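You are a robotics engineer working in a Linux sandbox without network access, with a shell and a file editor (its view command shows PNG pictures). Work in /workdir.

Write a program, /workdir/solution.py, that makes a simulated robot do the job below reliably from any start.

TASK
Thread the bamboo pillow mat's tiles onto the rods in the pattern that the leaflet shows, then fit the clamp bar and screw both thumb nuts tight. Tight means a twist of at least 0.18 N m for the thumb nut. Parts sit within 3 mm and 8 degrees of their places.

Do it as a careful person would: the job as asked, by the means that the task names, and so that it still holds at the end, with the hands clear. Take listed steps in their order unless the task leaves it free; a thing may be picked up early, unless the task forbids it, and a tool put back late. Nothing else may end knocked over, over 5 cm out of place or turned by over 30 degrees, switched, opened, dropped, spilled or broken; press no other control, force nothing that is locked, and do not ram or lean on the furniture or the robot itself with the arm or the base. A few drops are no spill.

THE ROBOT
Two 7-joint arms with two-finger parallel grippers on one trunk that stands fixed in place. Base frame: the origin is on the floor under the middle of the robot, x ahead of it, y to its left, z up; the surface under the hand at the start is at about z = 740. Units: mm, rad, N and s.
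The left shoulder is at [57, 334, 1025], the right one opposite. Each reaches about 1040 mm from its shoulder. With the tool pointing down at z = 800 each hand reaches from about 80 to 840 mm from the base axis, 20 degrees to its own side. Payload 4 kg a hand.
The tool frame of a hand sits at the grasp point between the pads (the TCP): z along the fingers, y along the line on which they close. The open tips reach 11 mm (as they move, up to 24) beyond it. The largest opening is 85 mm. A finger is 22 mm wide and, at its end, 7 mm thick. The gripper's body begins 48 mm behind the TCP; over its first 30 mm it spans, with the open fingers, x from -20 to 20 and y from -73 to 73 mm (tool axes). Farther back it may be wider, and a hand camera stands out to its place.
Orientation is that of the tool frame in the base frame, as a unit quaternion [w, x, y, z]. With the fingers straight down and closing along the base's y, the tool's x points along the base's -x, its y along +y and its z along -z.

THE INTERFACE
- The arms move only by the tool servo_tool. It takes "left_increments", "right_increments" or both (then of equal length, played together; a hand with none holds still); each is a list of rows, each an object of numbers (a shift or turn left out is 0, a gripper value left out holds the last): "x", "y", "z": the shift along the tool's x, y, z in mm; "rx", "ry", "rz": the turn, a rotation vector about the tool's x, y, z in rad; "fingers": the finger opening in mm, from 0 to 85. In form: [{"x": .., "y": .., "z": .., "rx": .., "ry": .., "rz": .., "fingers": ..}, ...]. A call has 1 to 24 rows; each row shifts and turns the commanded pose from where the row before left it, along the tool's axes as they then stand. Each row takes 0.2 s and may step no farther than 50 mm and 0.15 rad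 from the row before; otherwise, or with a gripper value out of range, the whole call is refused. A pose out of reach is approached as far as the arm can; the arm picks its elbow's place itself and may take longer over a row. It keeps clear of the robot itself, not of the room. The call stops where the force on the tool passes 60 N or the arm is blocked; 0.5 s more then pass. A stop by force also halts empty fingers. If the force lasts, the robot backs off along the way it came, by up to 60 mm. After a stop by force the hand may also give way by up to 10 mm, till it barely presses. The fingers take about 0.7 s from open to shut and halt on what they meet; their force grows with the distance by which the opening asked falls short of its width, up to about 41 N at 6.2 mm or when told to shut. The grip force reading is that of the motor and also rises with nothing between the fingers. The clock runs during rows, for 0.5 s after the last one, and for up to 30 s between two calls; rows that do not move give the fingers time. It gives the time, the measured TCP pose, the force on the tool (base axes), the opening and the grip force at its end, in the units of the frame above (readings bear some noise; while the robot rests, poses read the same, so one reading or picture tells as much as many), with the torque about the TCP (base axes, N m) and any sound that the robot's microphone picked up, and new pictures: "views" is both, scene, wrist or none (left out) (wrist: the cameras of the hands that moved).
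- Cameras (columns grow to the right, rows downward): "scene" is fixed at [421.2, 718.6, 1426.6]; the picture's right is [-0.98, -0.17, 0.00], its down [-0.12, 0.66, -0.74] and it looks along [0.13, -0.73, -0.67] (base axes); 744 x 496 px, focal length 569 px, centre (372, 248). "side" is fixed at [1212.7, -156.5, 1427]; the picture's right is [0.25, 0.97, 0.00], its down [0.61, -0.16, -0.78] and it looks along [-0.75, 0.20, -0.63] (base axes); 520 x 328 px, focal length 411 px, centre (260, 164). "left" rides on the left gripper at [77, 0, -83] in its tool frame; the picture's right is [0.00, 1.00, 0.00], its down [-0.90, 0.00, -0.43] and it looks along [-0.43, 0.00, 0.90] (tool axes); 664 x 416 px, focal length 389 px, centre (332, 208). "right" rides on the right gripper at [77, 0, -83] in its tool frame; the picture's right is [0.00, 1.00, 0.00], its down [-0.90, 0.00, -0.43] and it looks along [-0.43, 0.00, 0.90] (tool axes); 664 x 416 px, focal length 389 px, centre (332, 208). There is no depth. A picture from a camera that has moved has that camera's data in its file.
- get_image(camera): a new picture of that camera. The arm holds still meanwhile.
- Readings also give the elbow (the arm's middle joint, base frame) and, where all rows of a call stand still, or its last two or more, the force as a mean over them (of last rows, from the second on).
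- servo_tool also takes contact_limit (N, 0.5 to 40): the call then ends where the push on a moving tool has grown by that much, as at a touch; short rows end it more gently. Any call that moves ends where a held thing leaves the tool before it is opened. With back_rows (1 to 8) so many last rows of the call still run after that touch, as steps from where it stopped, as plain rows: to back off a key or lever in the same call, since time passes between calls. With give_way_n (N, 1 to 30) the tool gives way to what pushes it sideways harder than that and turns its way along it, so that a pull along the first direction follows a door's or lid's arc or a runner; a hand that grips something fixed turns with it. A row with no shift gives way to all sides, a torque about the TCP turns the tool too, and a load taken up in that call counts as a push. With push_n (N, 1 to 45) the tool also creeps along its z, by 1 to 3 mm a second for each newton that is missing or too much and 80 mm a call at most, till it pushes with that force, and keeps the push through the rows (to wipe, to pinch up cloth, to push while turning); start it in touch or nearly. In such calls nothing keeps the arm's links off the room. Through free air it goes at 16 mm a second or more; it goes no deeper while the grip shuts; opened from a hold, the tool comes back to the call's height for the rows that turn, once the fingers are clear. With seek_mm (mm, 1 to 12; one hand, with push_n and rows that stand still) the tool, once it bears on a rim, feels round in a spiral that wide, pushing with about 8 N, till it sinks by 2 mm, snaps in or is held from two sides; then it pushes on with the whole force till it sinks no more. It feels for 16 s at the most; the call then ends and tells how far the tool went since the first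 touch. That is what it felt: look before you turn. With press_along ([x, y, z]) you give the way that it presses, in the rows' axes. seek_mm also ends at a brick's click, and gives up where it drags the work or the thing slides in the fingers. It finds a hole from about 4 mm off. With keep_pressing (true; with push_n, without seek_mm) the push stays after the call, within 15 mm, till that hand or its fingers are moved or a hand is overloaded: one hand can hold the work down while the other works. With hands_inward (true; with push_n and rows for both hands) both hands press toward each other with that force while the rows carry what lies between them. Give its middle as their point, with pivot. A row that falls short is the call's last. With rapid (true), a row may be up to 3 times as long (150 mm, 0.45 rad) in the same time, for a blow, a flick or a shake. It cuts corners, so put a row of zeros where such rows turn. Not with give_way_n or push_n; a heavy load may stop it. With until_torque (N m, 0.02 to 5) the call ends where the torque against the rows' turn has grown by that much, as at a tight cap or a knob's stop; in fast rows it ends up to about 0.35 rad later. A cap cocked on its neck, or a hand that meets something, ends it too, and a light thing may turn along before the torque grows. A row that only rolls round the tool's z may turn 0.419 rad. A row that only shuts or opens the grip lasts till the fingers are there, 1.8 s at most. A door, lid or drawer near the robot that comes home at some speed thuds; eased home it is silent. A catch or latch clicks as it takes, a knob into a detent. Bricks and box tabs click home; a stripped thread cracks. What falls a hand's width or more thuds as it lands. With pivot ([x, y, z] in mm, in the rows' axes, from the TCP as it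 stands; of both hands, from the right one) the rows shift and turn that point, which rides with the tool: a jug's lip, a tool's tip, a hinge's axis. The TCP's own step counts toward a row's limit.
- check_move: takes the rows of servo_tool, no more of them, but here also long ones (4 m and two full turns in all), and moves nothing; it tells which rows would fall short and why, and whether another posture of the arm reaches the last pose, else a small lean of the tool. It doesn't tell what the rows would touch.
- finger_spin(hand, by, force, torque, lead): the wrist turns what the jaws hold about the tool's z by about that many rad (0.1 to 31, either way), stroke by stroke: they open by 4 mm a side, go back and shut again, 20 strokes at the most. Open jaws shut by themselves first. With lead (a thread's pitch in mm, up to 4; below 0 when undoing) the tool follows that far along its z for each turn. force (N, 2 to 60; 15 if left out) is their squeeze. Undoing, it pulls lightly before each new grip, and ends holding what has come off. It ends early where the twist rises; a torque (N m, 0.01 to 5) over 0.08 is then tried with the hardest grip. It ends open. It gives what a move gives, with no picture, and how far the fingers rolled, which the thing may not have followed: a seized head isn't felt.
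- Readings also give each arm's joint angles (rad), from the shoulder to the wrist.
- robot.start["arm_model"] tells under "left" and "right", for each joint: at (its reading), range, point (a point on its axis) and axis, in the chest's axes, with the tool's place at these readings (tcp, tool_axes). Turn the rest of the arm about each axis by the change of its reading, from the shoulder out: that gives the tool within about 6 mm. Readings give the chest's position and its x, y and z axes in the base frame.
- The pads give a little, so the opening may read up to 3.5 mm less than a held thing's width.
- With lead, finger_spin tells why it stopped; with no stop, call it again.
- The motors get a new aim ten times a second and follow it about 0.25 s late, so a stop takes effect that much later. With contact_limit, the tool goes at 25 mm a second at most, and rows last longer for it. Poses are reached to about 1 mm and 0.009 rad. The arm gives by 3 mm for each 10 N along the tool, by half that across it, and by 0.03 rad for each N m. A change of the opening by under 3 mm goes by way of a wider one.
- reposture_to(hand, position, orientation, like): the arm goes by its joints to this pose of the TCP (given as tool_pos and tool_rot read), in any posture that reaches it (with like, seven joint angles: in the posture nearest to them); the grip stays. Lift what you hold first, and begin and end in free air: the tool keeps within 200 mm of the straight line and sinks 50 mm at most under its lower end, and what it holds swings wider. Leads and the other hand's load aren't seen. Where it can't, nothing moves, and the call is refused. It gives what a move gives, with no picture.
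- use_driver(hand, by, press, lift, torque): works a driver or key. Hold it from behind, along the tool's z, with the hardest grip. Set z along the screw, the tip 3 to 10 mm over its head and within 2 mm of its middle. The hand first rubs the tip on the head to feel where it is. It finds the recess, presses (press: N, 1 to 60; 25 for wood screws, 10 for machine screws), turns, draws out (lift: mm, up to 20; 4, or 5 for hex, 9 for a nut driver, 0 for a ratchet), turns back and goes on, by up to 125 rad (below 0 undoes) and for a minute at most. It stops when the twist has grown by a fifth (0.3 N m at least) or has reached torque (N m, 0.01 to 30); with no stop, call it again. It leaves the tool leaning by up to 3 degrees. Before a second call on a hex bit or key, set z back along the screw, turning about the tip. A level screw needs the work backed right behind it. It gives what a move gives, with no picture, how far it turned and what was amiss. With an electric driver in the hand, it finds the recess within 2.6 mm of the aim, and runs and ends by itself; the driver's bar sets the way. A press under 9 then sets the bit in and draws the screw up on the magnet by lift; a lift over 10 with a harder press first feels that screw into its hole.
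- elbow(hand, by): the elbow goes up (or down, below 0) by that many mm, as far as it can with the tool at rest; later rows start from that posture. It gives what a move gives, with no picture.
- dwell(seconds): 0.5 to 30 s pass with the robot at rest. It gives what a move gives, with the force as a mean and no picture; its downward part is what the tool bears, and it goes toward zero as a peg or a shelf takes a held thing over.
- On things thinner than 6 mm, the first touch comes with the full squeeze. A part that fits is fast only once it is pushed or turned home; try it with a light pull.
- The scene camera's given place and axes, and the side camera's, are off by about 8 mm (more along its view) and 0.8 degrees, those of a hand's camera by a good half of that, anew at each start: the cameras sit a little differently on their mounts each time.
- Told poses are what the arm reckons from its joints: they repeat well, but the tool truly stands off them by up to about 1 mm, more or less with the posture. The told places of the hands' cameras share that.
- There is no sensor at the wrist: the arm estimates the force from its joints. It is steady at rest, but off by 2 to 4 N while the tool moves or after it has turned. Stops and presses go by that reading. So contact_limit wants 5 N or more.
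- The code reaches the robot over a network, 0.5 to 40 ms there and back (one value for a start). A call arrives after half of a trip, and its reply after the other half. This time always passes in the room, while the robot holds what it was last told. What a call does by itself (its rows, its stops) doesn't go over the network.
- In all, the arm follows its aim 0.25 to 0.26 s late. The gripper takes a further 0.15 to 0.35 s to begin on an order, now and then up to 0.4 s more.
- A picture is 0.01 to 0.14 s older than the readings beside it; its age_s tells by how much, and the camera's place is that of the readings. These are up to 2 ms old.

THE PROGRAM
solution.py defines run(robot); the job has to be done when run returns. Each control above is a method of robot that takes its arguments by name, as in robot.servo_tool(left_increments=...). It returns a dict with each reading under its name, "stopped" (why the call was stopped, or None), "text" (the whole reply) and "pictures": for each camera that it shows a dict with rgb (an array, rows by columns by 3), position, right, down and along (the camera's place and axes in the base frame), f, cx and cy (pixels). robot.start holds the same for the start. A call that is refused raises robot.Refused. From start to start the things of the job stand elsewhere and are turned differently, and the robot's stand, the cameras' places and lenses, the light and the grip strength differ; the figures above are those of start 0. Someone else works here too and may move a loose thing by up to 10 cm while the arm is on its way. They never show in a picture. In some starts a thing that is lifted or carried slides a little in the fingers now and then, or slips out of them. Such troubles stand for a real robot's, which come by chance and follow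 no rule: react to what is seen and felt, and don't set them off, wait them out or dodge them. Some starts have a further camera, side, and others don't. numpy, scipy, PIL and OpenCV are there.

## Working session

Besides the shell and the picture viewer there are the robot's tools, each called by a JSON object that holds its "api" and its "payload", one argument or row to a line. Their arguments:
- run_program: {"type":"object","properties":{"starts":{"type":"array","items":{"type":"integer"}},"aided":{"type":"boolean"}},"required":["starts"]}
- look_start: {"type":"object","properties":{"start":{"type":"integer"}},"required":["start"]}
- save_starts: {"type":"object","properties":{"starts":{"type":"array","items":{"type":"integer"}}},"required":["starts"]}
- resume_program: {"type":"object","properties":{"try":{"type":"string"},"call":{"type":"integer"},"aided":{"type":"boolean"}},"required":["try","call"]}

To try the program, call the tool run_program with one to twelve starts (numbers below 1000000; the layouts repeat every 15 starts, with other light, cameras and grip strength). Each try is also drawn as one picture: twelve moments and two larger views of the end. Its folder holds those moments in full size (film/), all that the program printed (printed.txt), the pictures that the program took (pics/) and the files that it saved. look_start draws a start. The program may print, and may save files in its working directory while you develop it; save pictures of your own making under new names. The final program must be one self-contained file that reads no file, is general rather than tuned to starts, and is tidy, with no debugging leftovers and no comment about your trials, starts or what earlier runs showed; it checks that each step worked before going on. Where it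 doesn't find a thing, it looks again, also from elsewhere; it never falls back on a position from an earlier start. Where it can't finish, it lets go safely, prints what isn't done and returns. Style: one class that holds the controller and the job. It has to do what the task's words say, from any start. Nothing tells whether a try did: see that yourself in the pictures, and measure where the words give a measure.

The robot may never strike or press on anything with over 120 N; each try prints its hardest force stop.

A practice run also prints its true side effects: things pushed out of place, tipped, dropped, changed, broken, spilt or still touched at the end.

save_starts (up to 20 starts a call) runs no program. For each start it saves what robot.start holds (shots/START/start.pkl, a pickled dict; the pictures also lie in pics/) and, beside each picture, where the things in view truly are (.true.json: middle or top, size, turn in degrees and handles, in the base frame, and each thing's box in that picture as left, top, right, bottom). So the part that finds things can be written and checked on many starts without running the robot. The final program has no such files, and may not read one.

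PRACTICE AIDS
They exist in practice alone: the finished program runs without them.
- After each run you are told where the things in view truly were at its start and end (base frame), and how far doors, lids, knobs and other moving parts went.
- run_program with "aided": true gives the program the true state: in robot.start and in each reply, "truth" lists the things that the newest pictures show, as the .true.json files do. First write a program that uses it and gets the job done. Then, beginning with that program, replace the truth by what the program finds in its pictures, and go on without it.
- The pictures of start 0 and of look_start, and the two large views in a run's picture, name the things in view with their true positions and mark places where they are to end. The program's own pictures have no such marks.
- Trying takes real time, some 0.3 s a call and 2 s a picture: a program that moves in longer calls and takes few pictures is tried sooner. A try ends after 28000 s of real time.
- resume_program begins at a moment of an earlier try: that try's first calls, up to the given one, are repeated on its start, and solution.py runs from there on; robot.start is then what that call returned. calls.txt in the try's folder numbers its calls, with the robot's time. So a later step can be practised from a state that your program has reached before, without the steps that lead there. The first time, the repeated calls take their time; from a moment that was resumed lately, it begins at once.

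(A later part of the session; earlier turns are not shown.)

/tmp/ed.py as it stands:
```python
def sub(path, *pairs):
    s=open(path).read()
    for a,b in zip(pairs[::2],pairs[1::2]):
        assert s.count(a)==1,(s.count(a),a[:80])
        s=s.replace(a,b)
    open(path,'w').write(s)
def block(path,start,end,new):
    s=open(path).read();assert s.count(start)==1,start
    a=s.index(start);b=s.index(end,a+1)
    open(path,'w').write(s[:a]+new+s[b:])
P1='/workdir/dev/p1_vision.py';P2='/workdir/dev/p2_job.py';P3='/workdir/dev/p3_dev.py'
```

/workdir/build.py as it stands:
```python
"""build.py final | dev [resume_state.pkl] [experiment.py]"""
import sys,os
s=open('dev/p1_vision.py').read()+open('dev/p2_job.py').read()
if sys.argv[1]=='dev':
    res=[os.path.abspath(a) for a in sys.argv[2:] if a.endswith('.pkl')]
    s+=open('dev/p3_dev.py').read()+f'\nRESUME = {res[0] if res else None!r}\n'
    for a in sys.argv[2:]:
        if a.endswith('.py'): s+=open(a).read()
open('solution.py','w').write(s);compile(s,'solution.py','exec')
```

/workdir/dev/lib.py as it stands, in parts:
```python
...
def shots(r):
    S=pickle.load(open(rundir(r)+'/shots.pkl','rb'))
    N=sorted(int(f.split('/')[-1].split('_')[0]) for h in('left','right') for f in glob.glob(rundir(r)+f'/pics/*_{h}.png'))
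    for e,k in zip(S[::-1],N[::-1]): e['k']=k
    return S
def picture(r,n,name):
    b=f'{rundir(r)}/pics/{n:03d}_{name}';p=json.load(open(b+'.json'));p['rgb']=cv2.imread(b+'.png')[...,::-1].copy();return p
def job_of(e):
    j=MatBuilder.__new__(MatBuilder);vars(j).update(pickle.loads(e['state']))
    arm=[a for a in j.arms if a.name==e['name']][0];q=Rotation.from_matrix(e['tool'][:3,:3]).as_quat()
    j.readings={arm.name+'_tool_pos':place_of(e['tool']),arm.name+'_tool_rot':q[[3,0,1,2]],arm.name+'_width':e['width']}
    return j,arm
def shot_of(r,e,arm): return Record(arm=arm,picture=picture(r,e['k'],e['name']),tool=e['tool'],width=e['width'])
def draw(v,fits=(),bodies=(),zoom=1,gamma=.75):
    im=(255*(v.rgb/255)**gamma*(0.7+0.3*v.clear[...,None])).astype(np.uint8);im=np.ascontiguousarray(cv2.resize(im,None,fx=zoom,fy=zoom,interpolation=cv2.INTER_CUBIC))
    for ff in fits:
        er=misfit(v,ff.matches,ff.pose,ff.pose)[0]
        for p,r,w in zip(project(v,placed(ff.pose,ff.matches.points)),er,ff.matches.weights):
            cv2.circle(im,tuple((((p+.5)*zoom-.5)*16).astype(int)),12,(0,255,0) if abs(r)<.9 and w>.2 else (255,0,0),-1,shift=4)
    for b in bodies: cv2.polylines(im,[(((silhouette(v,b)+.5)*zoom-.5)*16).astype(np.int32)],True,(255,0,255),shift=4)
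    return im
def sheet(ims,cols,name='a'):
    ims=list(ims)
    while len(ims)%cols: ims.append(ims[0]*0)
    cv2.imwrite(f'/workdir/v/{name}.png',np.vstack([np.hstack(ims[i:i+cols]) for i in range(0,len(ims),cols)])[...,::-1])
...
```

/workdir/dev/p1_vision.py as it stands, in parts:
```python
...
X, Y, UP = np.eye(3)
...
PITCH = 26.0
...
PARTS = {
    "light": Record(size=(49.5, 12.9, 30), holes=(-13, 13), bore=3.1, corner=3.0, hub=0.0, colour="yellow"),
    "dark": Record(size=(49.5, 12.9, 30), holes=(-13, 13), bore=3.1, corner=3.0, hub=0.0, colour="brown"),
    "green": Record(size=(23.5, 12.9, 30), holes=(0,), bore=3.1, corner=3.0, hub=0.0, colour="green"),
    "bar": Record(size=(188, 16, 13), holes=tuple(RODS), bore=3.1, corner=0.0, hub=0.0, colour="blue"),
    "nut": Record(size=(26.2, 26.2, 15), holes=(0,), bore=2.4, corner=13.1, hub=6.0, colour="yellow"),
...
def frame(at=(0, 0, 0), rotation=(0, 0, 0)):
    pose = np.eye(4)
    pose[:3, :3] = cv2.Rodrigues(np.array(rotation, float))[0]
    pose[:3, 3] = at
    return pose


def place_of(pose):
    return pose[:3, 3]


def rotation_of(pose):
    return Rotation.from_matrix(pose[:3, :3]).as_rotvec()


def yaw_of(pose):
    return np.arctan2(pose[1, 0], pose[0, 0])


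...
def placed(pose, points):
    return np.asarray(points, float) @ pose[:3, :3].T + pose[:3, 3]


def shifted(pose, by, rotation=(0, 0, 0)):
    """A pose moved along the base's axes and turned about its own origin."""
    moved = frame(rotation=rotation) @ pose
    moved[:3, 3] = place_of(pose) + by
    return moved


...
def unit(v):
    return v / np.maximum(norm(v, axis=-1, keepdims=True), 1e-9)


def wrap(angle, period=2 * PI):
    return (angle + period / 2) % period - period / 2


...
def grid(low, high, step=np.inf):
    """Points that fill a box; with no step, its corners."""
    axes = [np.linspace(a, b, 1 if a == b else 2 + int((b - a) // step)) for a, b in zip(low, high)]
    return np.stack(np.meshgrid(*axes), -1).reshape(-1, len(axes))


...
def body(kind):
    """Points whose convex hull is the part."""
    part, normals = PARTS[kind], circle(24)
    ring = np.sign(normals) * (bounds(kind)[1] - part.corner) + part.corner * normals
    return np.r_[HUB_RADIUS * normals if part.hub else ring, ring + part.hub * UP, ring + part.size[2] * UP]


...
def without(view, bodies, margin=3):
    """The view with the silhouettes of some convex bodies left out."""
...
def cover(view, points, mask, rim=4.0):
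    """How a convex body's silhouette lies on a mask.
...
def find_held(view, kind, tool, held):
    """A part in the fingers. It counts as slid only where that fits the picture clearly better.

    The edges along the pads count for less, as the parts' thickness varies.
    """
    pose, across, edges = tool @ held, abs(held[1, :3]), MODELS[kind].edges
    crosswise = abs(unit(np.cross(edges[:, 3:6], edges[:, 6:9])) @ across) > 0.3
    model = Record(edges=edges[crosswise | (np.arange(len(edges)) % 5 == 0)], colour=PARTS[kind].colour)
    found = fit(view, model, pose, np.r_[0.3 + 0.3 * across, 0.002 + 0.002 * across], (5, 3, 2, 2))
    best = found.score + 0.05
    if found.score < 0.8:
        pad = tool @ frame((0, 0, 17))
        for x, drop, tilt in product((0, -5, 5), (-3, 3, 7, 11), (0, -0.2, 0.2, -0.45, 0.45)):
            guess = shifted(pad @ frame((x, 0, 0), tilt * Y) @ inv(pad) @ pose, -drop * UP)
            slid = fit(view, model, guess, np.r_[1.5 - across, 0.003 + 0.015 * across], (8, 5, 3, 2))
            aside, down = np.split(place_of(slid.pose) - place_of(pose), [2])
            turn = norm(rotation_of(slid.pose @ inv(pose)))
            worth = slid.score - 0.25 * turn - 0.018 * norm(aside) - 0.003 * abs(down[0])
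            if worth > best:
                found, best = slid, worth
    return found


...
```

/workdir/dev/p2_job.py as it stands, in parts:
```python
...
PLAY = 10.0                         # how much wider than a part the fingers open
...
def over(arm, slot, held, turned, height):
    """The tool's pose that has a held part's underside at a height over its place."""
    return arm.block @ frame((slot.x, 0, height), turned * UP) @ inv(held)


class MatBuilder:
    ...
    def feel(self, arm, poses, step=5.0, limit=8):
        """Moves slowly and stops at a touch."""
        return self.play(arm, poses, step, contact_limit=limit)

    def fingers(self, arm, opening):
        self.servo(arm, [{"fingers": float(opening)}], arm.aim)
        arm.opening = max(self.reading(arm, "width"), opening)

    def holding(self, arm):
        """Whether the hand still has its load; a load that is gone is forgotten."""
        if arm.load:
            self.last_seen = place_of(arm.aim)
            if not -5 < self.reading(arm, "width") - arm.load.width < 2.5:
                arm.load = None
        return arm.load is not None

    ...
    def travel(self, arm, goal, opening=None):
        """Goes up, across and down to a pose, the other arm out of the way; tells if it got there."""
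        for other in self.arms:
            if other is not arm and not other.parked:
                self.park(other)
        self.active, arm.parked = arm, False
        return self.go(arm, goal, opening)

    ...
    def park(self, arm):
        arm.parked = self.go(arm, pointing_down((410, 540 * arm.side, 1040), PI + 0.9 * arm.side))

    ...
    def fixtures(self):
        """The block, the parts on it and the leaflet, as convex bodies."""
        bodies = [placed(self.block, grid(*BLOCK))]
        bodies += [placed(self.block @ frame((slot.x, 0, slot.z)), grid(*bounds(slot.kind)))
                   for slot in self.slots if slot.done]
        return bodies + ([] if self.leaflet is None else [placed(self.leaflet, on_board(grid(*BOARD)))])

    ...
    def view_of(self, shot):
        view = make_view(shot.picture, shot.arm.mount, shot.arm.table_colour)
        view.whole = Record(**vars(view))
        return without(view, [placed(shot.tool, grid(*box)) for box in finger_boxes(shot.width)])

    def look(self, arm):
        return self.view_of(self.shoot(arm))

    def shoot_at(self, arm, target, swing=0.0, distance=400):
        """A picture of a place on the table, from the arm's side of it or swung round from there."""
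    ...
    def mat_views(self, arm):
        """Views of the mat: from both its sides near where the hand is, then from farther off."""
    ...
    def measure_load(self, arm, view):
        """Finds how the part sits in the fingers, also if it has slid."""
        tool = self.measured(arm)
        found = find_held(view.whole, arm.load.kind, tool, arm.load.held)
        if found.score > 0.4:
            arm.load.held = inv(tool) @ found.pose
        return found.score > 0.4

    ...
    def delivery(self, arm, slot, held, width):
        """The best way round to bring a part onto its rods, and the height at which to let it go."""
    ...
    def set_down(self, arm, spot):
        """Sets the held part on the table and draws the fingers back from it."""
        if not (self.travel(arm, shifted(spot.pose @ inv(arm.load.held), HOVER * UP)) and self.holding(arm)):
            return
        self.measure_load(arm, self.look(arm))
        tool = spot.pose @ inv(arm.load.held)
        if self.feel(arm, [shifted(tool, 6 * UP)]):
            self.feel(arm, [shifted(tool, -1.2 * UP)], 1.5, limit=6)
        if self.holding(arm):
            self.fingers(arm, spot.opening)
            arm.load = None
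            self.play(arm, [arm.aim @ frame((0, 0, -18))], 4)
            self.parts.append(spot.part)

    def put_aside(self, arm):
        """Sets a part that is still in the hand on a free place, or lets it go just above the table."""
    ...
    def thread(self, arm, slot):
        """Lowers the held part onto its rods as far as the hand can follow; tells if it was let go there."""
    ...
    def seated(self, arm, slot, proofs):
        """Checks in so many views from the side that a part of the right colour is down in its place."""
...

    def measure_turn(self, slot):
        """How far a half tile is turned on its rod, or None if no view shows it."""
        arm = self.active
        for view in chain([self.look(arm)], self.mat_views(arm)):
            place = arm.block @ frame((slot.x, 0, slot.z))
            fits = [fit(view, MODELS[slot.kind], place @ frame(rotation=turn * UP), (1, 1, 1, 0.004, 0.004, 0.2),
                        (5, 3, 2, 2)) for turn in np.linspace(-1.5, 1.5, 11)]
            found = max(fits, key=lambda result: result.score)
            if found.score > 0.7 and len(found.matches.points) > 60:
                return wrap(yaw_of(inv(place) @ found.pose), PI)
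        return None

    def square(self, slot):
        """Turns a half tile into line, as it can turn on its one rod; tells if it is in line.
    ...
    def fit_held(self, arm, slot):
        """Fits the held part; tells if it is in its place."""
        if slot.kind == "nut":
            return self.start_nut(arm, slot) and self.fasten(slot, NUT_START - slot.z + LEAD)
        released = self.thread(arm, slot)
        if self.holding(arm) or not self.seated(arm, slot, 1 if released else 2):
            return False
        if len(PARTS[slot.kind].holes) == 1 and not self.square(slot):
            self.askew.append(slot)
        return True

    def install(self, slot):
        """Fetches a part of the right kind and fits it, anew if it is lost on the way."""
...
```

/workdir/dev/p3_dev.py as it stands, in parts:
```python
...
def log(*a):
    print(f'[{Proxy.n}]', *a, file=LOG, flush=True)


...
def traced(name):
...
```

View /workdir/v/a.png

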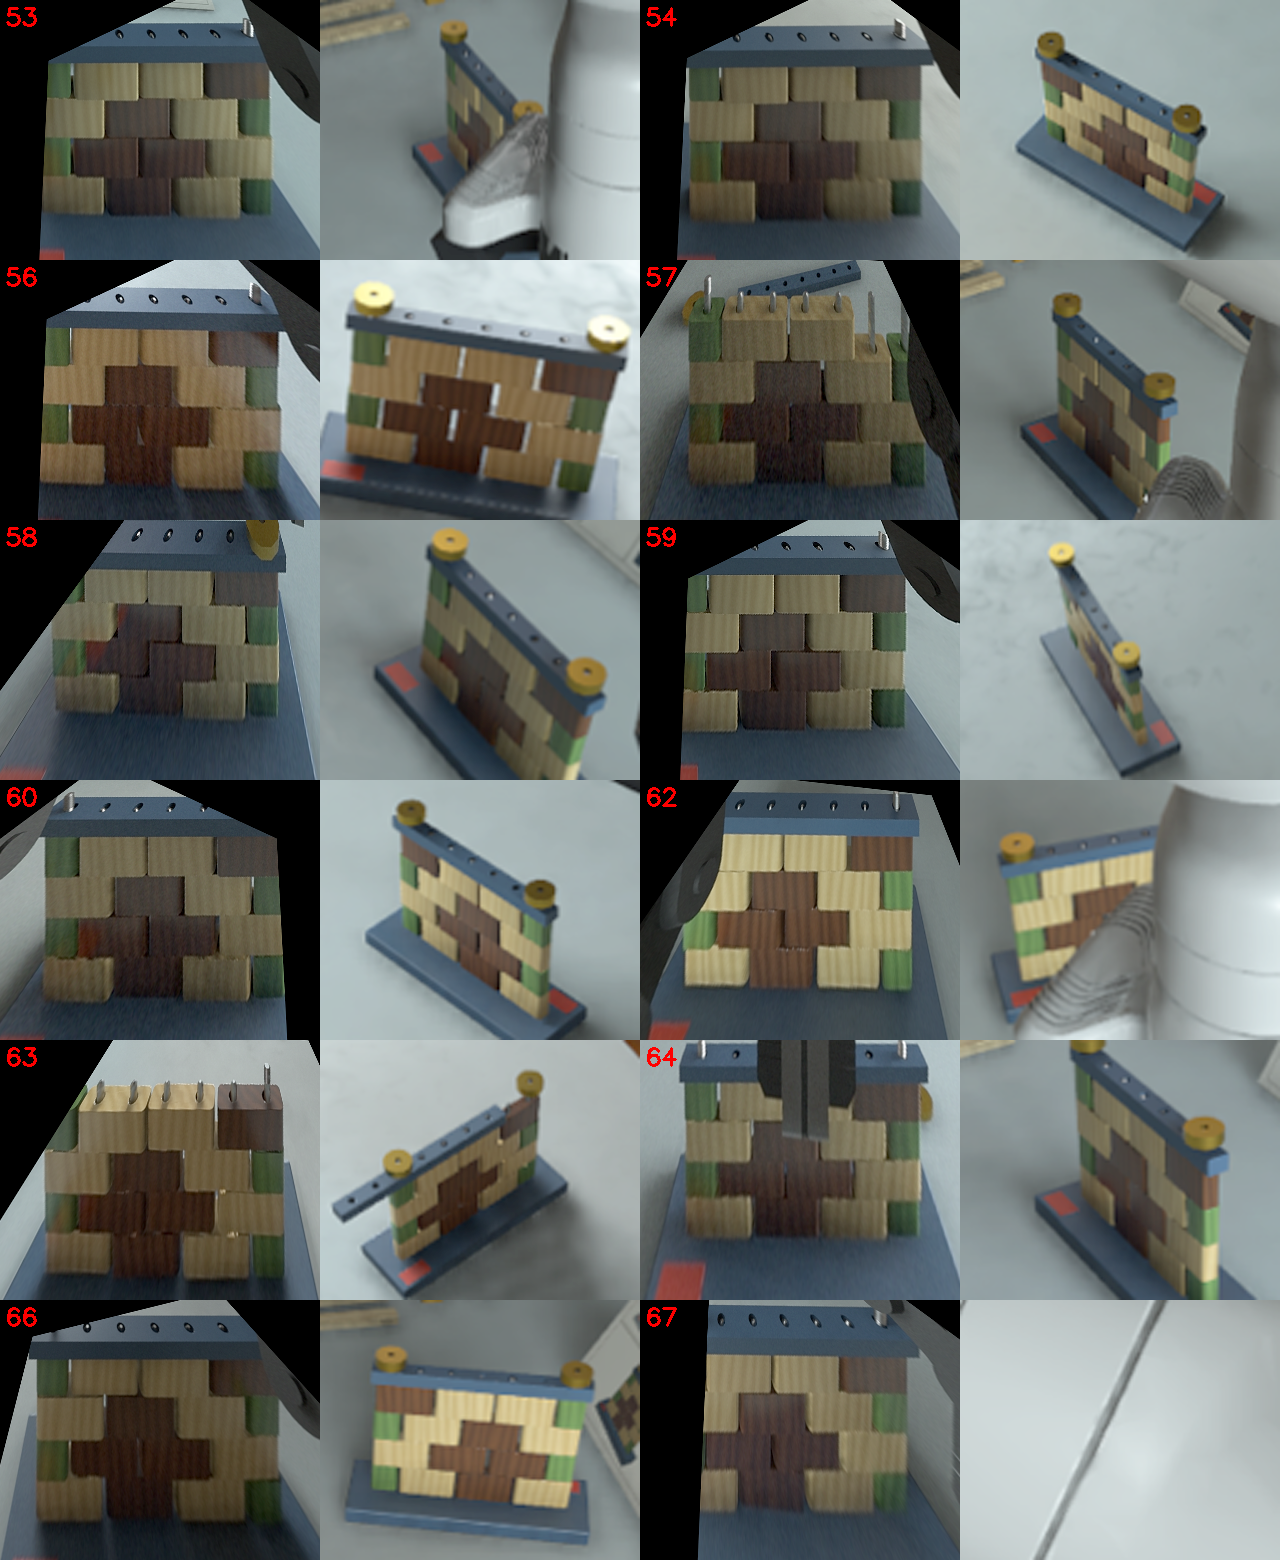

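```bash
cd /workdir; grep -n "parts" runs/023_start63/log.txt | head -1 | cut -c1-120; awk '/install bar/{f=1} /install nut/{f=0} f' runs/023_start63/log.txt | cut -c1-220
cat > /tmp/v14.py <<'EOF'
exec(open('/workdir/dev/lib.py').read())
R='023_start63';S=shots(R)
last=None
for e in S:
    j,arm=job_of(e)
    b=[(place_of(p.pose).round().tolist(),round(np.degrees(yaw_of(p.pose))),round(float(p.score),2)) for p in j.parts if p.kind=='bar']
    if b!=last: print(e['n'],e['tag'],b)
    last=b
EOF
python3 /tmp/v14.py
```

```text
9:[34] parts 19 bar<762.5 -20.7 740.4 y97.1>1.9 dark<559.2 41.7 739.8 y99.2>1.8 dark<693.0 -213.2 739.9 y67.0>1.8 dark<7
[243] == install bar:the clamp bar t 563.2 real 767
[243]   plan -> {part={kind=bar pose=<761.3 -21.4 740.0 y97.3> score=1.93 misses=0} tool=<760.5 -15.3 768.7 y-82.7> tilt=0.50 skew=0 width=16 opening=26.00 arm=L cost=1.50 spot=None} 
[250]   load True score 0.15 0.67 moved [-4.1 -0.1 -0.7] [ 0. 10. -8.] y -0.1 w 16.0
[250]   block True 0.97 72 moved [ 0.9 -0.3  0. ] <589.3 -62.5 740.0 y-171.5>
5 shoot_at []
37 pick [([762.0, -21.0, 740.0], 97, 1.95)]
167 pick [([761.0, -22.0, 740.0], 97, 1.92)]
203 measure_turn [([761.0, -21.0, 740.0], 97, 1.93)]
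250 line_up []
```

```bash
cd /workdir; cat > /tmp/v15.py <<'EOF'
exec(open('/workdir/dev/lib.py').read())
R='023_start63';S=shots(R)
ims=[]
for e in S:
    if not 243<e['n']<262: continue
    j,arm=job_of(e);v=j.view_of(shot_of(R,e,arm));print(e['n'],e['tag'])
    B=[placed(p.pose,body('bar')) for p in j.parts if p.kind=='bar']
    if arm.load: B.append(placed(e['tool']@arm.load.held,body(arm.load.kind)))
    im=draw(v,bodies=B);cv2.putText(im,str(e['n']),(5,20),0,.6,(255,0,0),2);ims.append(im)
sheet(ims[:4],2)
EOF
python3 /tmp/v15.py
```

```text
246 pick
250 line_up
255 mat_views
258 pick
```

View /workdir/v/a.png

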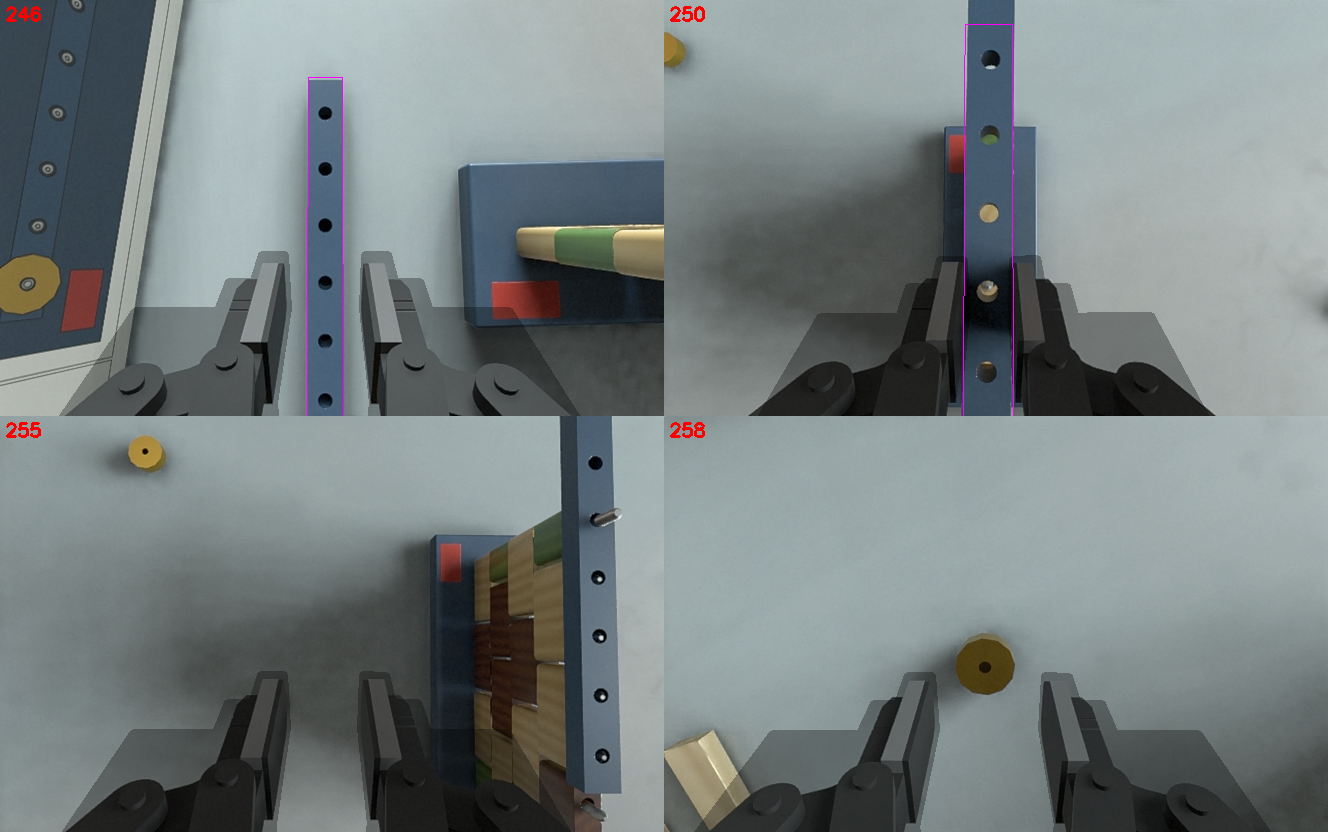

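```bash
cd /workdir; cat > /tmp/v16.py <<'EOF'
exec(open('/workdir/dev/lib.py').read())
import os
holes=np.arange(-6,7)
patch = grid((-9, -5, 149), (9, 5, 149))
for R in sorted(glob.glob('/workdir/runs/019*')+glob.glob('/workdir/runs/020*')+glob.glob('/workdir/runs/023*')):
    S=shots(R);prev=None
    for e in S:
        j,arm=job_of(e)
        if e['tag']=='line_up' and arm.load and arm.load.kind=='bar':
            v=j.view_of(shot_of(R,e,arm));f=find_held(v.whole,'bar',e['tool'],arm.load.held);prev=(round(f.score,2),round(np.arccos(-e['tool'][2,2]),2))
        if e['tag'] in('mat_views','shoot_at') and j.slots[-4].done and not j.slots[-3].done and not arm.load and prev:
            v=j.view_of(shot_of(R,e,arm));_,aside,above=placed(inv(arm.block),place_of(v.pose))-(0,0,149)
            C=[cover(v,placed(arm.block,patch+h*PITCH*X),v.masks['blue']) for h in holes]
            print(R[-12:].ljust(12),e['n'],prev,'%5.2f'%(aside/above),' '.join('%3d'%(100*i) if s>0.8 else '  .' for s,i,_ in C))
            if 'start36' in R: prev=None
EOF
python3 /tmp/v16.py | sed 's/np.float64//g'
```

```text
019_start109 255 ((0.85), (0.0)) -0.95   .   .   .   .  92  92  91   .   .   .   .   .   .
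019_start109 257 ((0.85), (0.0))  0.95   .   .   .   .  94  95  95   .   .   .   .   .   .
019_start109 260 ((0.85), (0.0)) -0.86   0   0   0  74  93   .   .   .   .   .   .   .   0
019_start109 262 ((0.85), (0.0)) -0.20   0   0   0  70  93  94  93  94  94  73   0   0   0
019_start109 264 ((0.85), (0.0)) -0.48   .   .   .   .  91  90  92  93  93  74  12   0   0
019_start112 246 ((0.77), (0.0))  0.86   .   .   .   .   .  93  95  94  95  51   .   .   .
019_start115 250 ((0.86), (0.01)) -0.95   .   .   .   .   .   .  89  91  91   .   .   .   .
019_start115 252 ((0.86), (0.01))  0.87   .   .   .   .   .  89  92  92  91   .   .   .   .
019_start116 251 ((0.76), (0.0)) -0.90   .   .   .   .   .  92  92  93  94   .   .   .   .
019_start117 265 ((0.62), (0.5)) -0.72   .   .   .   .   .  95  95  95  95  77   0   .   .
019_start118 257 ((0.84), (0.0)) -0.84   .   .   .   .   .  92  93  92  93  52   .   .   .
019_start119 274 ((0.8), (0.35)) -0.72   .   .   0  74  94  94  93  93  92   .   .   .   .
/019_start93 250 ((0.67), (0.5)) -0.80   .   .   0  78  91  70  62  91   .   .   .   .   .
/020_start30 254 ((0.88), (0.0)) -0.93   .   .   .   .  93  92  91   .   .   .   .   .   .
/020_start30 256 ((0.88), (0.0))  0.90   .   .   .   .  94  94  94   .   .   .   .   .   .
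/020_start30 259 ((0.88), (0.0)) -0.83   0   0   .   .   .   .   .   .   .   .   .   .   0
/020_start30 261 ((0.88), (0.0)) -0.18   0   0   0  67  94  92  94  93  95  74   0   0   0
/020_start30 263 ((0.88), (0.0)) -0.42   .   .   .   .   .  88  90  92  94  72   5   0   .
/020_start31 255 ((0.85), (0.0)) -0.87   .   .   .   .   .  91  92  92  91   .   .   .   .
/020_start32 258 ((0.81), (0.34)) -0.76   .   .   .   .  96  96  96  96  96  79   .   .   .
/020_start35 303 ((0.73), (0.01)) -0.90   .   .   .   .  93  94  94   .   .   .   .   .   .
/020_start38 266 ((0.83), (0.01)) -0.87   .   .   .   .   .  90  91  89  89   .   .   .   .
/020_start39 270 ((0.88), (0.5)) -0.68   .   .   0  72  92  92  92  91   .   .   .   .   .
/020_start41 267 ((0.76), (0.01)) -0.85   .   .   .   .   .  16  24  86  90  66   .   .   .
/020_start42 281 ((0.79), (0.5)) -0.68   .   .   .   .  92  92  93  92  93  76   0   .   .
/020_start44 367 ((0.72), (0.35)) -0.75   .   .   .  78  94  93  93  92  91   .   .   .   .
/020_start48 266 ((0.8), (0.5)) -0.73   .   .   0  74  94  93  94  94  91   .   .   .   .
/020_start51 272 ((0.78), (0.2)) -0.79   .   .   .   .  56  93  93  93  93   .   .   .   .
/023_start53 266 ((0.89), (0.0)) -0.86   .   .   .   .   .  92  93  93  93   .   .   .   .
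/023_start54 354 ((0.84), (0.01)) -0.84   .   .   .   .   .  94  94  94  86  15   .   .   .
/023_start56 261 ((0.77), (0.01)) -0.84   .   .   .   .   .  31  88  92  92  73   .   .   .
/023_start57 268 ((0.68), (0.5)) -0.74   .   .   .   .   .  93  93  93  91  77   0   .   .
/023_start58 257 ((0.84), (0.0)) -0.92   .   .   .   .   .   .  91  92  92   .   .   .   .
/023_start59 319 ((0.84), (0.0)) -0.89   .   .   .   .   .   .  89  88  87   .   .   .   .
/023_start60 258 ((0.81), (0.01)) -0.91   .   .   .  60  95  94  93   .   .   .   .   .   .
/023_start62 269 ((0.68), (0.34)) -0.75   .   .   .   .  94  94  95  94  94  73   0   .   .
/023_start63 255 ((0.67), (0.5)) -0.70   .   .  92  77  92  92  89  93   0   .   .   .   .
/023_start64 263 ((0.78), (0.0)) -0.94   .   .   .   .  93  93  93   .   .   .   .   .   .
/023_start64 265 ((0.78), (0.0))  0.97   .   .   .   .  93  94  92   .   .   .   .   .   .
/023_start64 268 ((0.78), (0.0)) -0.87   0   0   0  76  95   .   .   .   .   .   .   .   0
/023_start64 270 ((0.78), (0.0)) -0.20   0   0   0  69  93  94  93  95  94  73   0   0   0
/023_start64 272 ((0.78), (0.0)) -0.47   .   .   .   .  87  89  91  92  92  74  10   0   0
/023_start66 259 ((0.65), (0.21)) -0.81   .   .   .   .  80  94  95  94  92   .   .   .   .
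/023_start67 250 ((0.75), (0.0))  0.91   .   .   .   .   .   .  94  93  93   .   .   .   .
/023_start67 252 ((0.75), (0.0)) -0.60   .   .   .   .  93  95  95  95   .   .   .   .   .
```

```bash
cd /workdir; cat > /tmp/e4.py <<'EOF'
exec(open('/tmp/ed.py').read())
sub(P1,'''        for x, drop, tilt in product((0, -5, 5), (-3, 3, 7, 11), (0, -0.2, 0.2, -0.45, 0.45)):
''','''        slides = (0, -4, 4, -8, 8, -12, 12) if kind == "bar" else (0, -5, 5)
        for x, drop, tilt in product(slides, (-3, 3, 7, 11), (0, -0.2, 0.2, -0.45, 0.45)):
''','''    The edges along the pads count for less, as the parts' thickness varies.
''','''    The edges along the pads count for less, as the parts' thickness varies. The bar's ends are
    out of sight, so its slide is known only up to whole holes.
''')
sub(P2,'''        self.measure_load(arm, self.look(arm))
        tool = spot.pose''','''        known = self.measure_load(arm, self.look(arm))
        tool = spot.pose''',
'''            self.parts.append(spot.part)
''','''            self.parts += [spot.part] if known else []
''',
'''    def measure_turn(self, slot):
''','''    def measure_shift(self, arm, slot):
        """How far the bar lies off along the rods, from the holes that it covers; None if it is not on them."""
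        patch = grid((-9, -5, 0), (9, 5, 0)) + (slot.z + PARTS["bar"].size[2]) * UP
        covered = set()
        for view in self.mat_views(arm):
            block, *_, board = self.fixtures()
            view = without(view, [block, board])
            for hole in range(-6, 7):
                seen, inside, _ = cover(view, placed(arm.block, patch + hole * PITCH * X), view.masks["blue"])
                if seen > 0.6 and inside > 0.45:
                    covered.add(hole)
            if covered and max(covered) - min(covered) >= 6:
                break
        return PITCH * (max(max(covered) - 3, 0) + min(min(covered) + 3, 0)) if len(covered) > 2 else None

    def take_back(self, arm, slot, load, shift):
        """Grips the bar again where it was let go, as it is on the rods by the wrong holes."""
        way = self.delivery(arm, slot, load.held, load.width)
        if way:
            tool = over(arm, slot, load.held, way.turned, slot.z)
            if self.travel(arm, shifted(tool, 30 * UP), load.width + PLAY) and self.feel(arm, [tool]):
                self.fingers(arm, 0)
                load.held = inv(tool) @ arm.block @ frame((shift, 0, slot.z), way.turned * UP)
                arm.load = load

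    def measure_turn(self, slot):
''',
'''        released = self.thread(arm, slot)
        if self.holding(arm) or not self.seated(arm, slot, 1 if released else 2):
            return False
        if len(PARTS[slot.kind].holes) == 1 and not self.square(slot):
            self.askew.append(slot)
        return True
''','''        load, released = arm.load, self.thread(arm, slot)
        if self.holding(arm):
            return False
        if slot.kind == "bar":
            shift = self.measure_shift(arm, slot)
            slot.done = shift == 0
            if shift:
                self.take_back(arm, slot, load, shift)
        elif self.seated(arm, slot, 1 if released else 2) and slot.kind == "green" and not self.square(slot):
            self.askew.append(slot)
        return slot.done
''')
EOF
python3 /tmp/e4.py
cat > /tmp/v17.py <<'EOF'
exec(open('/workdir/dev/lib.py').read())
for R in sorted(glob.glob('/workdir/runs/023*'))[int(sys.argv[1])::2]:
    for e in shots(R):
        j,arm=job_of(e)
        if e['tag']=='line_up' and arm.load and arm.load.kind=='bar':
            v=j.view_of(shot_of(R,e,arm));t=time.time();f=find_held(v.whole,'bar',e['tool'],arm.load.held);t=time.time()-t
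            held=inv(e['tool'])@f.pose;out=[]
            for dx in (2,6,10,13,-10,-6,-15,24,41):
                g=find_held(v.whole,'bar',e['tool'],held@frame((dx,0,0)));d=inv(f.pose)@g.pose
                out.append('%4.1f/%.1f/%2d/%.2f'%(wrap(d[0,3],26),d[2,3],1000*norm(rotation_of(d)),g.score))
            print(R[-7:],round(f.score,2),'%.0fs'%t,' '.join(out),flush=True)
EOF
(python3 /tmp/v17.py 0 > /tmp/o1.txt 2>&1 & python3 /tmp/v17.py 1 > /tmp/o2.txt 2>&1; wait); cat /tmp/o1.txt /tmp/o2.txt; for d in runs/023_*; do echo $d $(grep " NUT " $d/log.txt | tail -2 | sed 's/.*NUT//; s/real.*//'); done
```

```text
start53 0.89 0s  0.7/0.7/ 4/0.86  0.5/0.7/ 7/0.86  0.5/0.7/ 7/0.86  0.5/0.6/ 6/0.89 -0.3/-0.4/ 4/0.88 -0.3/-0.4/ 4/0.88  0.8/0.8/ 9/0.76 -0.5/-0.6/ 3/0.84  0.3/0.4/ 2/0.79
start56 0.77 1s  0.8/-1.1/12/0.77  0.8/-1.1/12/0.77  0.8/-1.1/12/0.77  0.1/-0.2/ 2/0.81  0.8/-1.1/12/0.77  0.8/-1.1/12/0.77  0.8/-1.6/13/0.75 -0.8/0.6/ 4/0.64 -1.2/0.8/ 8/0.65
start58 0.84 0s -0.7/0.7/ 3/0.81 -0.7/0.7/ 3/0.81 -0.7/0.7/ 3/0.81 -0.1/0.1/ 0/0.84 -0.7/0.7/ 3/0.81 -0.7/0.7/ 3/0.81 -0.5/0.4/ 1/0.80 -0.9/0.7/ 6/0.65 -0.0/0.0/ 1/0.75
start60 0.81 1s  0.8/0.8/ 3/0.73 -0.1/-0.1/ 2/0.79 -0.1/-0.1/ 2/0.79 -0.1/-0.2/ 3/0.79 -0.1/-0.1/ 2/0.79 -0.1/-0.1/ 2/0.79  0.1/0.1/ 1/0.66 -0.1/-0.2/ 3/0.79  0.3/0.6/ 4/0.71
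start63 0.68 1s -0.0/-0.1/ 4/0.73 -0.0/0.1/ 2/0.73 -0.0/-0.3/ 5/0.75  0.0/-0.0/ 3/0.72  0.0/-0.2/ 4/0.73  0.0/-0.1/ 3/0.73  0.0/-0.2/ 3/0.81 -0.0/-0.4/ 7/0.75  0.1/-0.7/ 3/0.66
start66 0.65 1s -0.0/0.2/ 5/0.70 -0.2/0.0/ 5/0.67 -0.2/-0.0/ 6/0.67 -0.2/0.0/ 5/0.69 -0.1/0.1/ 4/0.70 -0.0/0.3/ 6/0.72 -2.0/-2.8/35/0.66 -0.6/-0.4/ 0/0.64 -0.3/-0.0/ 3/0.67
start54 0.84 0s  0.7/0.8/ 2/0.79 -0.1/-0.0/ 3/0.86 -0.1/-0.0/ 3/0.86  0.0/0.1/ 2/0.89 -0.1/-0.0/ 3/0.86 -0.1/-0.0/ 3/0.86  0.8/0.9/ 6/0.76 -0.5/-0.5/ 5/0.85  0.3/0.5/ 3/0.83
start57 0.68 1s  0.0/0.0/ 4/0.75  0.0/-0.1/ 4/0.72 -0.0/-0.5/ 6/0.73 -0.3/0.9/ 4/0.70 -0.0/-0.0/ 4/0.73 -0.0/-0.1/ 4/0.75  0.0/-0.7/13/0.55 -0.4/0.4/ 1/0.67  0.0/-0.3/ 5/0.71
start59 0.84 0s  0.7/0.5/ 3/0.82 -0.1/-0.2/ 0/0.89 -0.1/-0.2/ 0/0.89 -0.1/-0.2/ 0/0.91 -0.1/-0.2/ 0/0.89 -0.1/-0.2/ 0/0.89 -0.1/-0.3/ 1/0.97 -0.3/-0.4/ 1/0.86  0.1/0.1/ 1/0.86
start62 0.77 1s  0.0/0.0/ 2/0.79  0.1/0.0/ 3/0.74  0.1/-0.0/ 3/0.74  0.0/-0.0/ 1/0.78  0.0/-0.0/ 1/0.77  0.0/-0.1/ 0/0.77  0.1/0.1/ 2/0.73 -0.0/0.1/ 2/0.79  0.0/-0.2/ 3/0.77
start64 0.78 1s -0.1/-0.2/ 2/0.75 -0.1/-0.2/ 2/0.75 -0.1/-0.2/ 2/0.75 -0.1/-0.3/ 2/0.79 -0.1/-0.2/ 2/0.75 -0.1/-0.2/ 2/0.75 -0.5/-0.4/ 5/0.60 -0.1/-0.3/ 2/0.81  0.0/0.2/ 2/0.79
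start67 0.75 1s -0.3/-0.5/ 4/0.80 -0.3/-0.5/ 4/0.80 -0.3/-0.5/ 4/0.80 -0.3/-0.6/ 4/0.81 -0.3/-0.5/ 4/0.80 -0.3/-0.5/ 4/0.80 -0.5/-0.7/ 6/0.82 -0.5/-0.6/ 1/0.75 -0.2/-0.5/ 2/0.72
runs/023_start53 [-80.1 -0.1 148.7] 0.93 [ 76.8 0.1 148.9] 0.96
runs/023_start54 None 0.31 [ 78.2 0. 149.5] 0.96
runs/023_start56 [-77.1 0.4 148.6] 0.97 [ 77.4 1. 149.2] 0.94
runs/023_start57 [-79.8 -0.4 149.3] 0.96 [ 78.2 0.1 149.6] 0.91
runs/023_start58 [-78.3 -0.5 148.5] 0.96 [ 77.8 -0.2 148.5] 0.93
runs/023_start59 [-78.3 -0.8 148.9] 0.97 [ 77.8 -1.2 148.5] 0.91
runs/023_start60 [-78.3 -0.5 149.7] 0.96 [ 78.3 -0.3 149.7] 0.96
runs/023_start62 [-79.8 0.4 149.7] 0.96 [ 76.9 1. 148.4] 0.9
runs/023_start63 [-77.2 -0.4 150.9] 0.94 [ 76.7 -0.4 151.3] 0.97
runs/023_start64 [-79.1 -0.4 149.7] 0.97 [ 78. -0.1 149.3] 0.96
runs/023_start66 [-78.3 -0.2 151.1] 0.85 [ 80.4 -0.3 150.2] 0.9
runs/023_start67 [-78.3 -0. 149.5] 0.9 [ 79. 0.2 149.8] 1.0
```

```bash
cd /workdir
cat > dev/e10.py <<'EOF'


LIMIT = 2500
for _name in ('measure_shift', 'take_back'):
    setattr(Dev, _name, traced(_name))
OFF = [0]


class Shifter(Dev):
    def feel(self, arm, poses, *a, **k):
        if OFF[0] and traceback.extract_stack()[-2].name == 'pick':
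            along = unit(poses[-1][:3, 0] * [1, 1, 0])
            poses = [shifted(p, OFF[0] * along) for p in poses]
            log('  OFFSET x ->', OFF[0])
            OFF[0] = 0
        return super().feel(arm, poses, *a, **k)

    def fit_held(self, arm, slot):
        self.load = arm.load
        return super().fit_held(arm, slot)


def experiment(job):
    job.__class__ = Shifter
    slot = job.slots[-3]
    for k, off in enumerate(OFFSETS):
        OFF[0] = off
        job.install(slot)
        log('INSTALLED', slot.done)
        shot = job.shoot_at(job.active, place_of(job.block), 0.5, 420)
        if k < len(OFFSETS) - 1:
            slot.done = False
            job.take_back(job.active, slot, job.load, 0)
            job.put_aside(job.active)
    job.park(job.active)
EOF
grep -n "install bar" runs/023_start{63,53,57,66}/log.txt; (cat dev/e10.py; echo "OFFSETS = (0, 30, -45)") > /tmp/x.py; python3 build.py dev runs/023_start63/state243.pkl /tmp/x.py
```

```text
runs/023_start63/log.txt:92:[243] == install bar:the clamp bar t 563.2 real 767
runs/023_start53/log.txt:95:[253] == install bar:the clamp bar t 578.3 real 818
runs/023_start57/log.txt:89:[255] == install bar:the clamp bar t 589.9 real 789
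runs/023_start66/log.txt:91:[245] == install bar:the clamp bar t 561.2 real 823
```

{"api": "resume_program", "payload": {
  "try": "023_start63",
  "call": 243
}}

```text
start 63: the program ran to its end; ended at 957 s after 191 calls; force stops 0; side effects: none; picture: runs/024_start63/film.png
truly, at the start (base frame, mm): threading block middle [589.0, -62.0, 820.0], turned -171.0 degrees; bamboo tile middle [721.0, -337.0, 755.0], turned 17.0 degrees; bamboo tile middle [835.0, -266.0, 755.0], turned 42.0 degrees; bamboo tile middle [646.0, 133.0, 755.0], turned -177.0 degrees; half tile middle [669.0, 87.0, 755.0], turned -127.0 degrees; bamboo tile middle [798.0, 120.0, 755.0], turned -65.0 degrees; bamboo tile middle [559.0, 42.0, 755.0], turned 99.0 degrees; bamboo tile middle [614.0, -172.0, 755.0], turned -66.0 degrees; half tile middle [706.0, 164.0, 755.0], turned 86.0 degrees; bamboo tile middle [542.0, 253.0, 755.0], turned 166.0 degrees; bamboo tile middle [692.0, -212.0, 755.0], turned -113.0 degrees; bamboo tile middle [768.0, -216.0, 755.0], turned -42.0 degrees; half tile middle [542.0, -221.0, 755.0], turned -69.0 degrees; bamboo tile middle [477.0, 72.0, 755.0], turned -27.0 degrees; bamboo tile middle [500.0, -172.0, 755.0], turned 85.0 degrees; bamboo tile middle [866.0, 281.0, 755.0], turned -32.0 degrees
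truly, at the end (base frame, mm): threading block middle [589.0, -62.0, 820.0], turned -171.0 degrees; bamboo tile middle [654.0, -53.0, 771.0], turned 9.0 degrees; bamboo tile middle [577.0, -65.0, 801.0], turned 8.0 degrees; bamboo tile middle [629.0, -56.0, 861.0], turned -171.0 degrees; half tile middle [513.0, -74.0, 831.0], turned -171.0 degrees; bamboo tile middle [603.0, -61.0, 831.0], turned 8.0 degrees; bamboo tile middle [628.0, -56.0, 801.0], turned 9.0 degrees; bamboo tile middle [551.0, -68.0, 771.0], turned 9.0 degrees; half tile middle [513.0, -74.0, 771.0], turned -172.0 degrees; bamboo tile middle [654.0, -52.0, 831.0], turned -171.0 degrees; bamboo tile middle [603.0, -60.0, 771.0], turned -170.0 degrees; bamboo tile middle [577.0, -65.0, 861.0], turned 9.0 degrees; half tile middle [667.0, -50.0, 801.0], turned -173.0 degrees; bamboo tile middle [551.0, -69.0, 831.0], turned 9.0 degrees; bamboo tile middle [526.0, -72.0, 801.0], turned -172.0 degrees; bamboo tile middle [526.0, -73.0, 861.0], turned 9.0 degrees
```

```bash
cd /workdir; cut -c1-175 runs/024_start63/log.txt | sed -E 's/part=\{kind=//; s/ width=[0-9.]+ opening=[0-9.]+//' | grep -v "  block True"
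```

```text
[243] == install bar:the clamp bar t 563.3 real 0
[243]   plan -> {bar pose=<761.3 -21.4 740.0 y97.3> score=1.93 misses=0} tool=<760.5 -15.3 768.7 y-82.7> tilt=0.50 skew=0 arm=L cost=1.50 spo
[250]   load True score 0.16 0.63 moved [-4.   0.2 -0.7] [-0. 10. -8.] y 0.2 w 16.0
[252]   load True score 0.33 0.41 moved [ 0.1 -0.2 -0.1] [ 0.  0. -1.] y 0.1 w 16.0
[267]   measure_shift L bar:the clamp bar -> -52.00 
[271]   take_back L bar:the clamp bar {kind=bar width=16} -52.00 -> None 
[274]   load True score 0.39 0.39 moved [ 1.8  0.  -1.5] [ 0.  9. -1.] y 0.6 w 16.0
[278]   set_down L {bar pose=<532.9 45.1 740.0 y45.0> score=1.50 misses=0} pose=<532.9 45.1 740.0 y45.0> tool=<576.6 88.8 769.6 y-134.4> skew
[278]   search f [575.5  87.5 771.3] 10 -> True 
[278]   plan -> {bar pose=<532.9 45.1 740.0 y45.0> score=1.50 misses=0} tool=<532.9 45.1 766.9 y45.0> tilt=0 skew=0 arm=L cost=0.26 spot=None
[287]   load True score 0.21 0.38 moved [-0.3  0.1 -0.3] [-0. -2. -1.] y -0.1 w 16.0
[300]   measure_shift L bar:the clamp bar -> 0.00 
[300] INSTALLED True
[307]   take_back L bar:the clamp bar {kind=bar width=16} 0 -> None 
[310]   load True score 0.38 0.38 moved [-0.9 -0.1 -1.4] [ 0.  1. -5.] y 0.0 w 16.0
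[314]   set_down L {bar pose=<532.9 45.1 740.0 y0.0> score=1.50 misses=0} pose=<532.9 45.1 740.0 y0.0> tool=<533.3 45.0 767.2 y0.1> skew=0} -
[314] == install bar:the clamp bar t 710.3 real 227
[314]   plan -> {bar pose=<532.9 45.1 740.0 y0.0> score=1.50 misses=0} tool=<532.9 45.1 766.9 y-0.0> tilt=0 skew=0 arm=L cost=0.23 spot=None}
[318]   OFFSET x -> 30
[322]   load True score 0.40 0.55 moved [-3.6  0.1  0.3] [-0. -8. -1.] y -0.1 w 16.0
[323]    STOPPED row 19 (left hand): the force on the tool changed by as much as was asked
[323]    touch <593.5 -61.6 906.6 y8.8> goal <593.6 -62.1 904.5 y8.8> F [0.2, -1.8, 1.9] w 16.0
[324]    STOPPED row 2 (left hand): it sank and bears again, or is held from two sides
[324]    extra servo_tool {'the left tool went since the first touch': [1.0, 0.1, -2.9]}
[333]   measure_shift L bar:the clamp bar -> 26.00 
[337]   take_back L bar:the clamp bar {kind=bar width=16} 26.00 -> None 
[341]   load True score 0.28 0.36 moved [ 0.7 -0.  -0.2] [ 0.  0. -1.] y -0.1 w 16.0
[345]   set_down L {bar pose=<532.9 45.1 740.0 y0.0> score=1.50 misses=0} pose=<532.9 45.1 740.0 y0.0> tool=<510.8 44.9 766.5 y0.0> skew=0} -
[345]   search f [510.4  45.5 766.8] 10 -> True 
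[345]   plan -> {bar pose=<532.9 45.1 740.0 y0.0> score=1.50 misses=0} tool=<532.9 45.1 766.9 y-0.0> tilt=0 skew=0 arm=L cost=0.23 spot=None}
[353]   load True score 0.23 0.41 moved [ 0.8  0.2 -0.9] [-0. -5.  2.] y -0.2 w 16.0
[366]   measure_shift L bar:the clamp bar -> 0.00 
[366] INSTALLED True
[373]   take_back L bar:the clamp bar {kind=bar width=16} 0 -> None 
[376]   load True score 0.38 0.38 moved [-0.9 -0.   0.3] [-0. -1. -1.] y -0.2 w 16.0
[380]   set_down L {bar pose=<532.9 45.1 740.0 y0.0> score=1.50 misses=0} pose=<532.9 45.1 740.0 y0.0> tool=<532.3 44.8 767.8 y-0.1> skew=0} 
[380] == install bar:the clamp bar t 850.8 real 532
[380]   plan -> {bar pose=<532.9 45.1 740.0 y0.0> score=1.50 misses=0} tool=<532.9 45.1 766.9 y-0.0> tilt=0 skew=0 arm=L cost=0.23 spot=None}
[384]   OFFSET x -> -45
[388]   load True score 0.78 0.79 moved [-7.8  0.1  0. ] [-0. -2. -0.] y -0.1 w 16.0
[391]   load True score 0.25 0.48 moved [-1.9 -0.8 -0.2] [ 0.  2. -1.] y 0.7 w 16.0
[398]   measure_shift L bar:the clamp bar -> 52.00 
[403]   take_back L bar:the clamp bar {kind=bar width=16} 52.00 -> None 
[407]   load True score 0.14 0.41 moved [2.5 1.1 0.2] [-1. -7.  0.] y -0.4 w 16.0
[411]   set_down L {bar pose=<532.9 45.1 740.0 y0.0> score=1.50 misses=0} pose=<532.9 45.1 740.0 y0.0> tool=<490.6 45.8 767.1 y0.1> skew=0} -
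[411]   search f [487.6  44.3 767.8] 10 -> True 
[411]   plan -> {bar pose=<532.9 45.1 740.0 y0.0> score=1.50 misses=0} tool=<532.9 45.1 766.9 y-0.0> tilt=0 skew=0 arm=L cost=0.24 spot=None}
[419]   load True score 0.25 0.38 moved [-0.4  0.2  0.4] [-0. -1. -0.] y -0.2 w 16.0
[431]   measure_shift L bar:the clamp bar -> 0.00 
[431] INSTALLED True
[434] END ['the thumb nut by the red mark', 'the other thumb nut'] t 956.7 real 704
```

```bash
cd /workdir; cat > /tmp/v18.py <<'EOF'
exec(open('/workdir/dev/lib.py').read())
patch = grid((-9, -5, 149), (9, 5, 149))
n=0;worst=0;low=[]
for R in sorted(glob.glob('/workdir/runs/019*')+glob.glob('/workdir/runs/020*')+glob.glob('/workdir/runs/023*')):
    if 'start63' in R or 'start36' in R: continue
    S=shots(R);prev=None;first=True
    for e in S:
        j,arm=job_of(e)
        if e['tag']=='line_up' and arm.load and arm.load.kind=='bar': prev=True
        if prev and not arm.load and j.slots[-4].done and not j.slots[-2].done:
            v=j.view_of(shot_of(R,e,arm));block,*_,board=j.fixtures();v=without(v,[block,board]);n+=1
            C={h:cover(v,placed(arm.block,patch+h*PITCH*X),v.masks['blue']) for h in range(-6,7)}
            out=max([i for h,(s,i,_) in C.items() if abs(h)>3 and s>0.6],default=0)
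            cov=[h for h,(s,i,_) in C.items() if s>0.6 and i>0.45]
            if first: low.append(len(cov));first=False
            if out>0.15: print(R[-12:],e['n'],e['tag'],round(out,2),cov)
print(n,low)
R='024_start63';ims=[]
for e in shots(R):
    if e['n'] in (255,267,302,433,368,333): ims.append(picture(R,e['k'],e['name'])['rgb'])
print([(e['n'],e['tag']) for e in shots(R) if e['tag']=='shoot_at'])
sheet([cv2.resize(i,None,fx=.75,fy=.75) for i in ims],2)
EOF
python3 /tmp/v18.py
```

```text
388 [3, 5, 3, 4, 6, 6, 6, 5, 3, 4, 6, 4, 4, 6, 3, 6, 6, 6, 0, 4, 5, 4, 6, 5, 3, 5, 6, 4, 5, 3]
[(263, 'shoot_at'), (265, 'shoot_at'), (267, 'shoot_at'), (298, 'shoot_at'), (300, 'shoot_at'), (302, 'shoot_at'), (333, 'shoot_at'), (364, 'shoot_at'), (366, 'shoot_at'), (368, 'shoot_at'), (429, 'shoot_at'), (431, 'shoot_at'), (433, 'shoot_at')]
```

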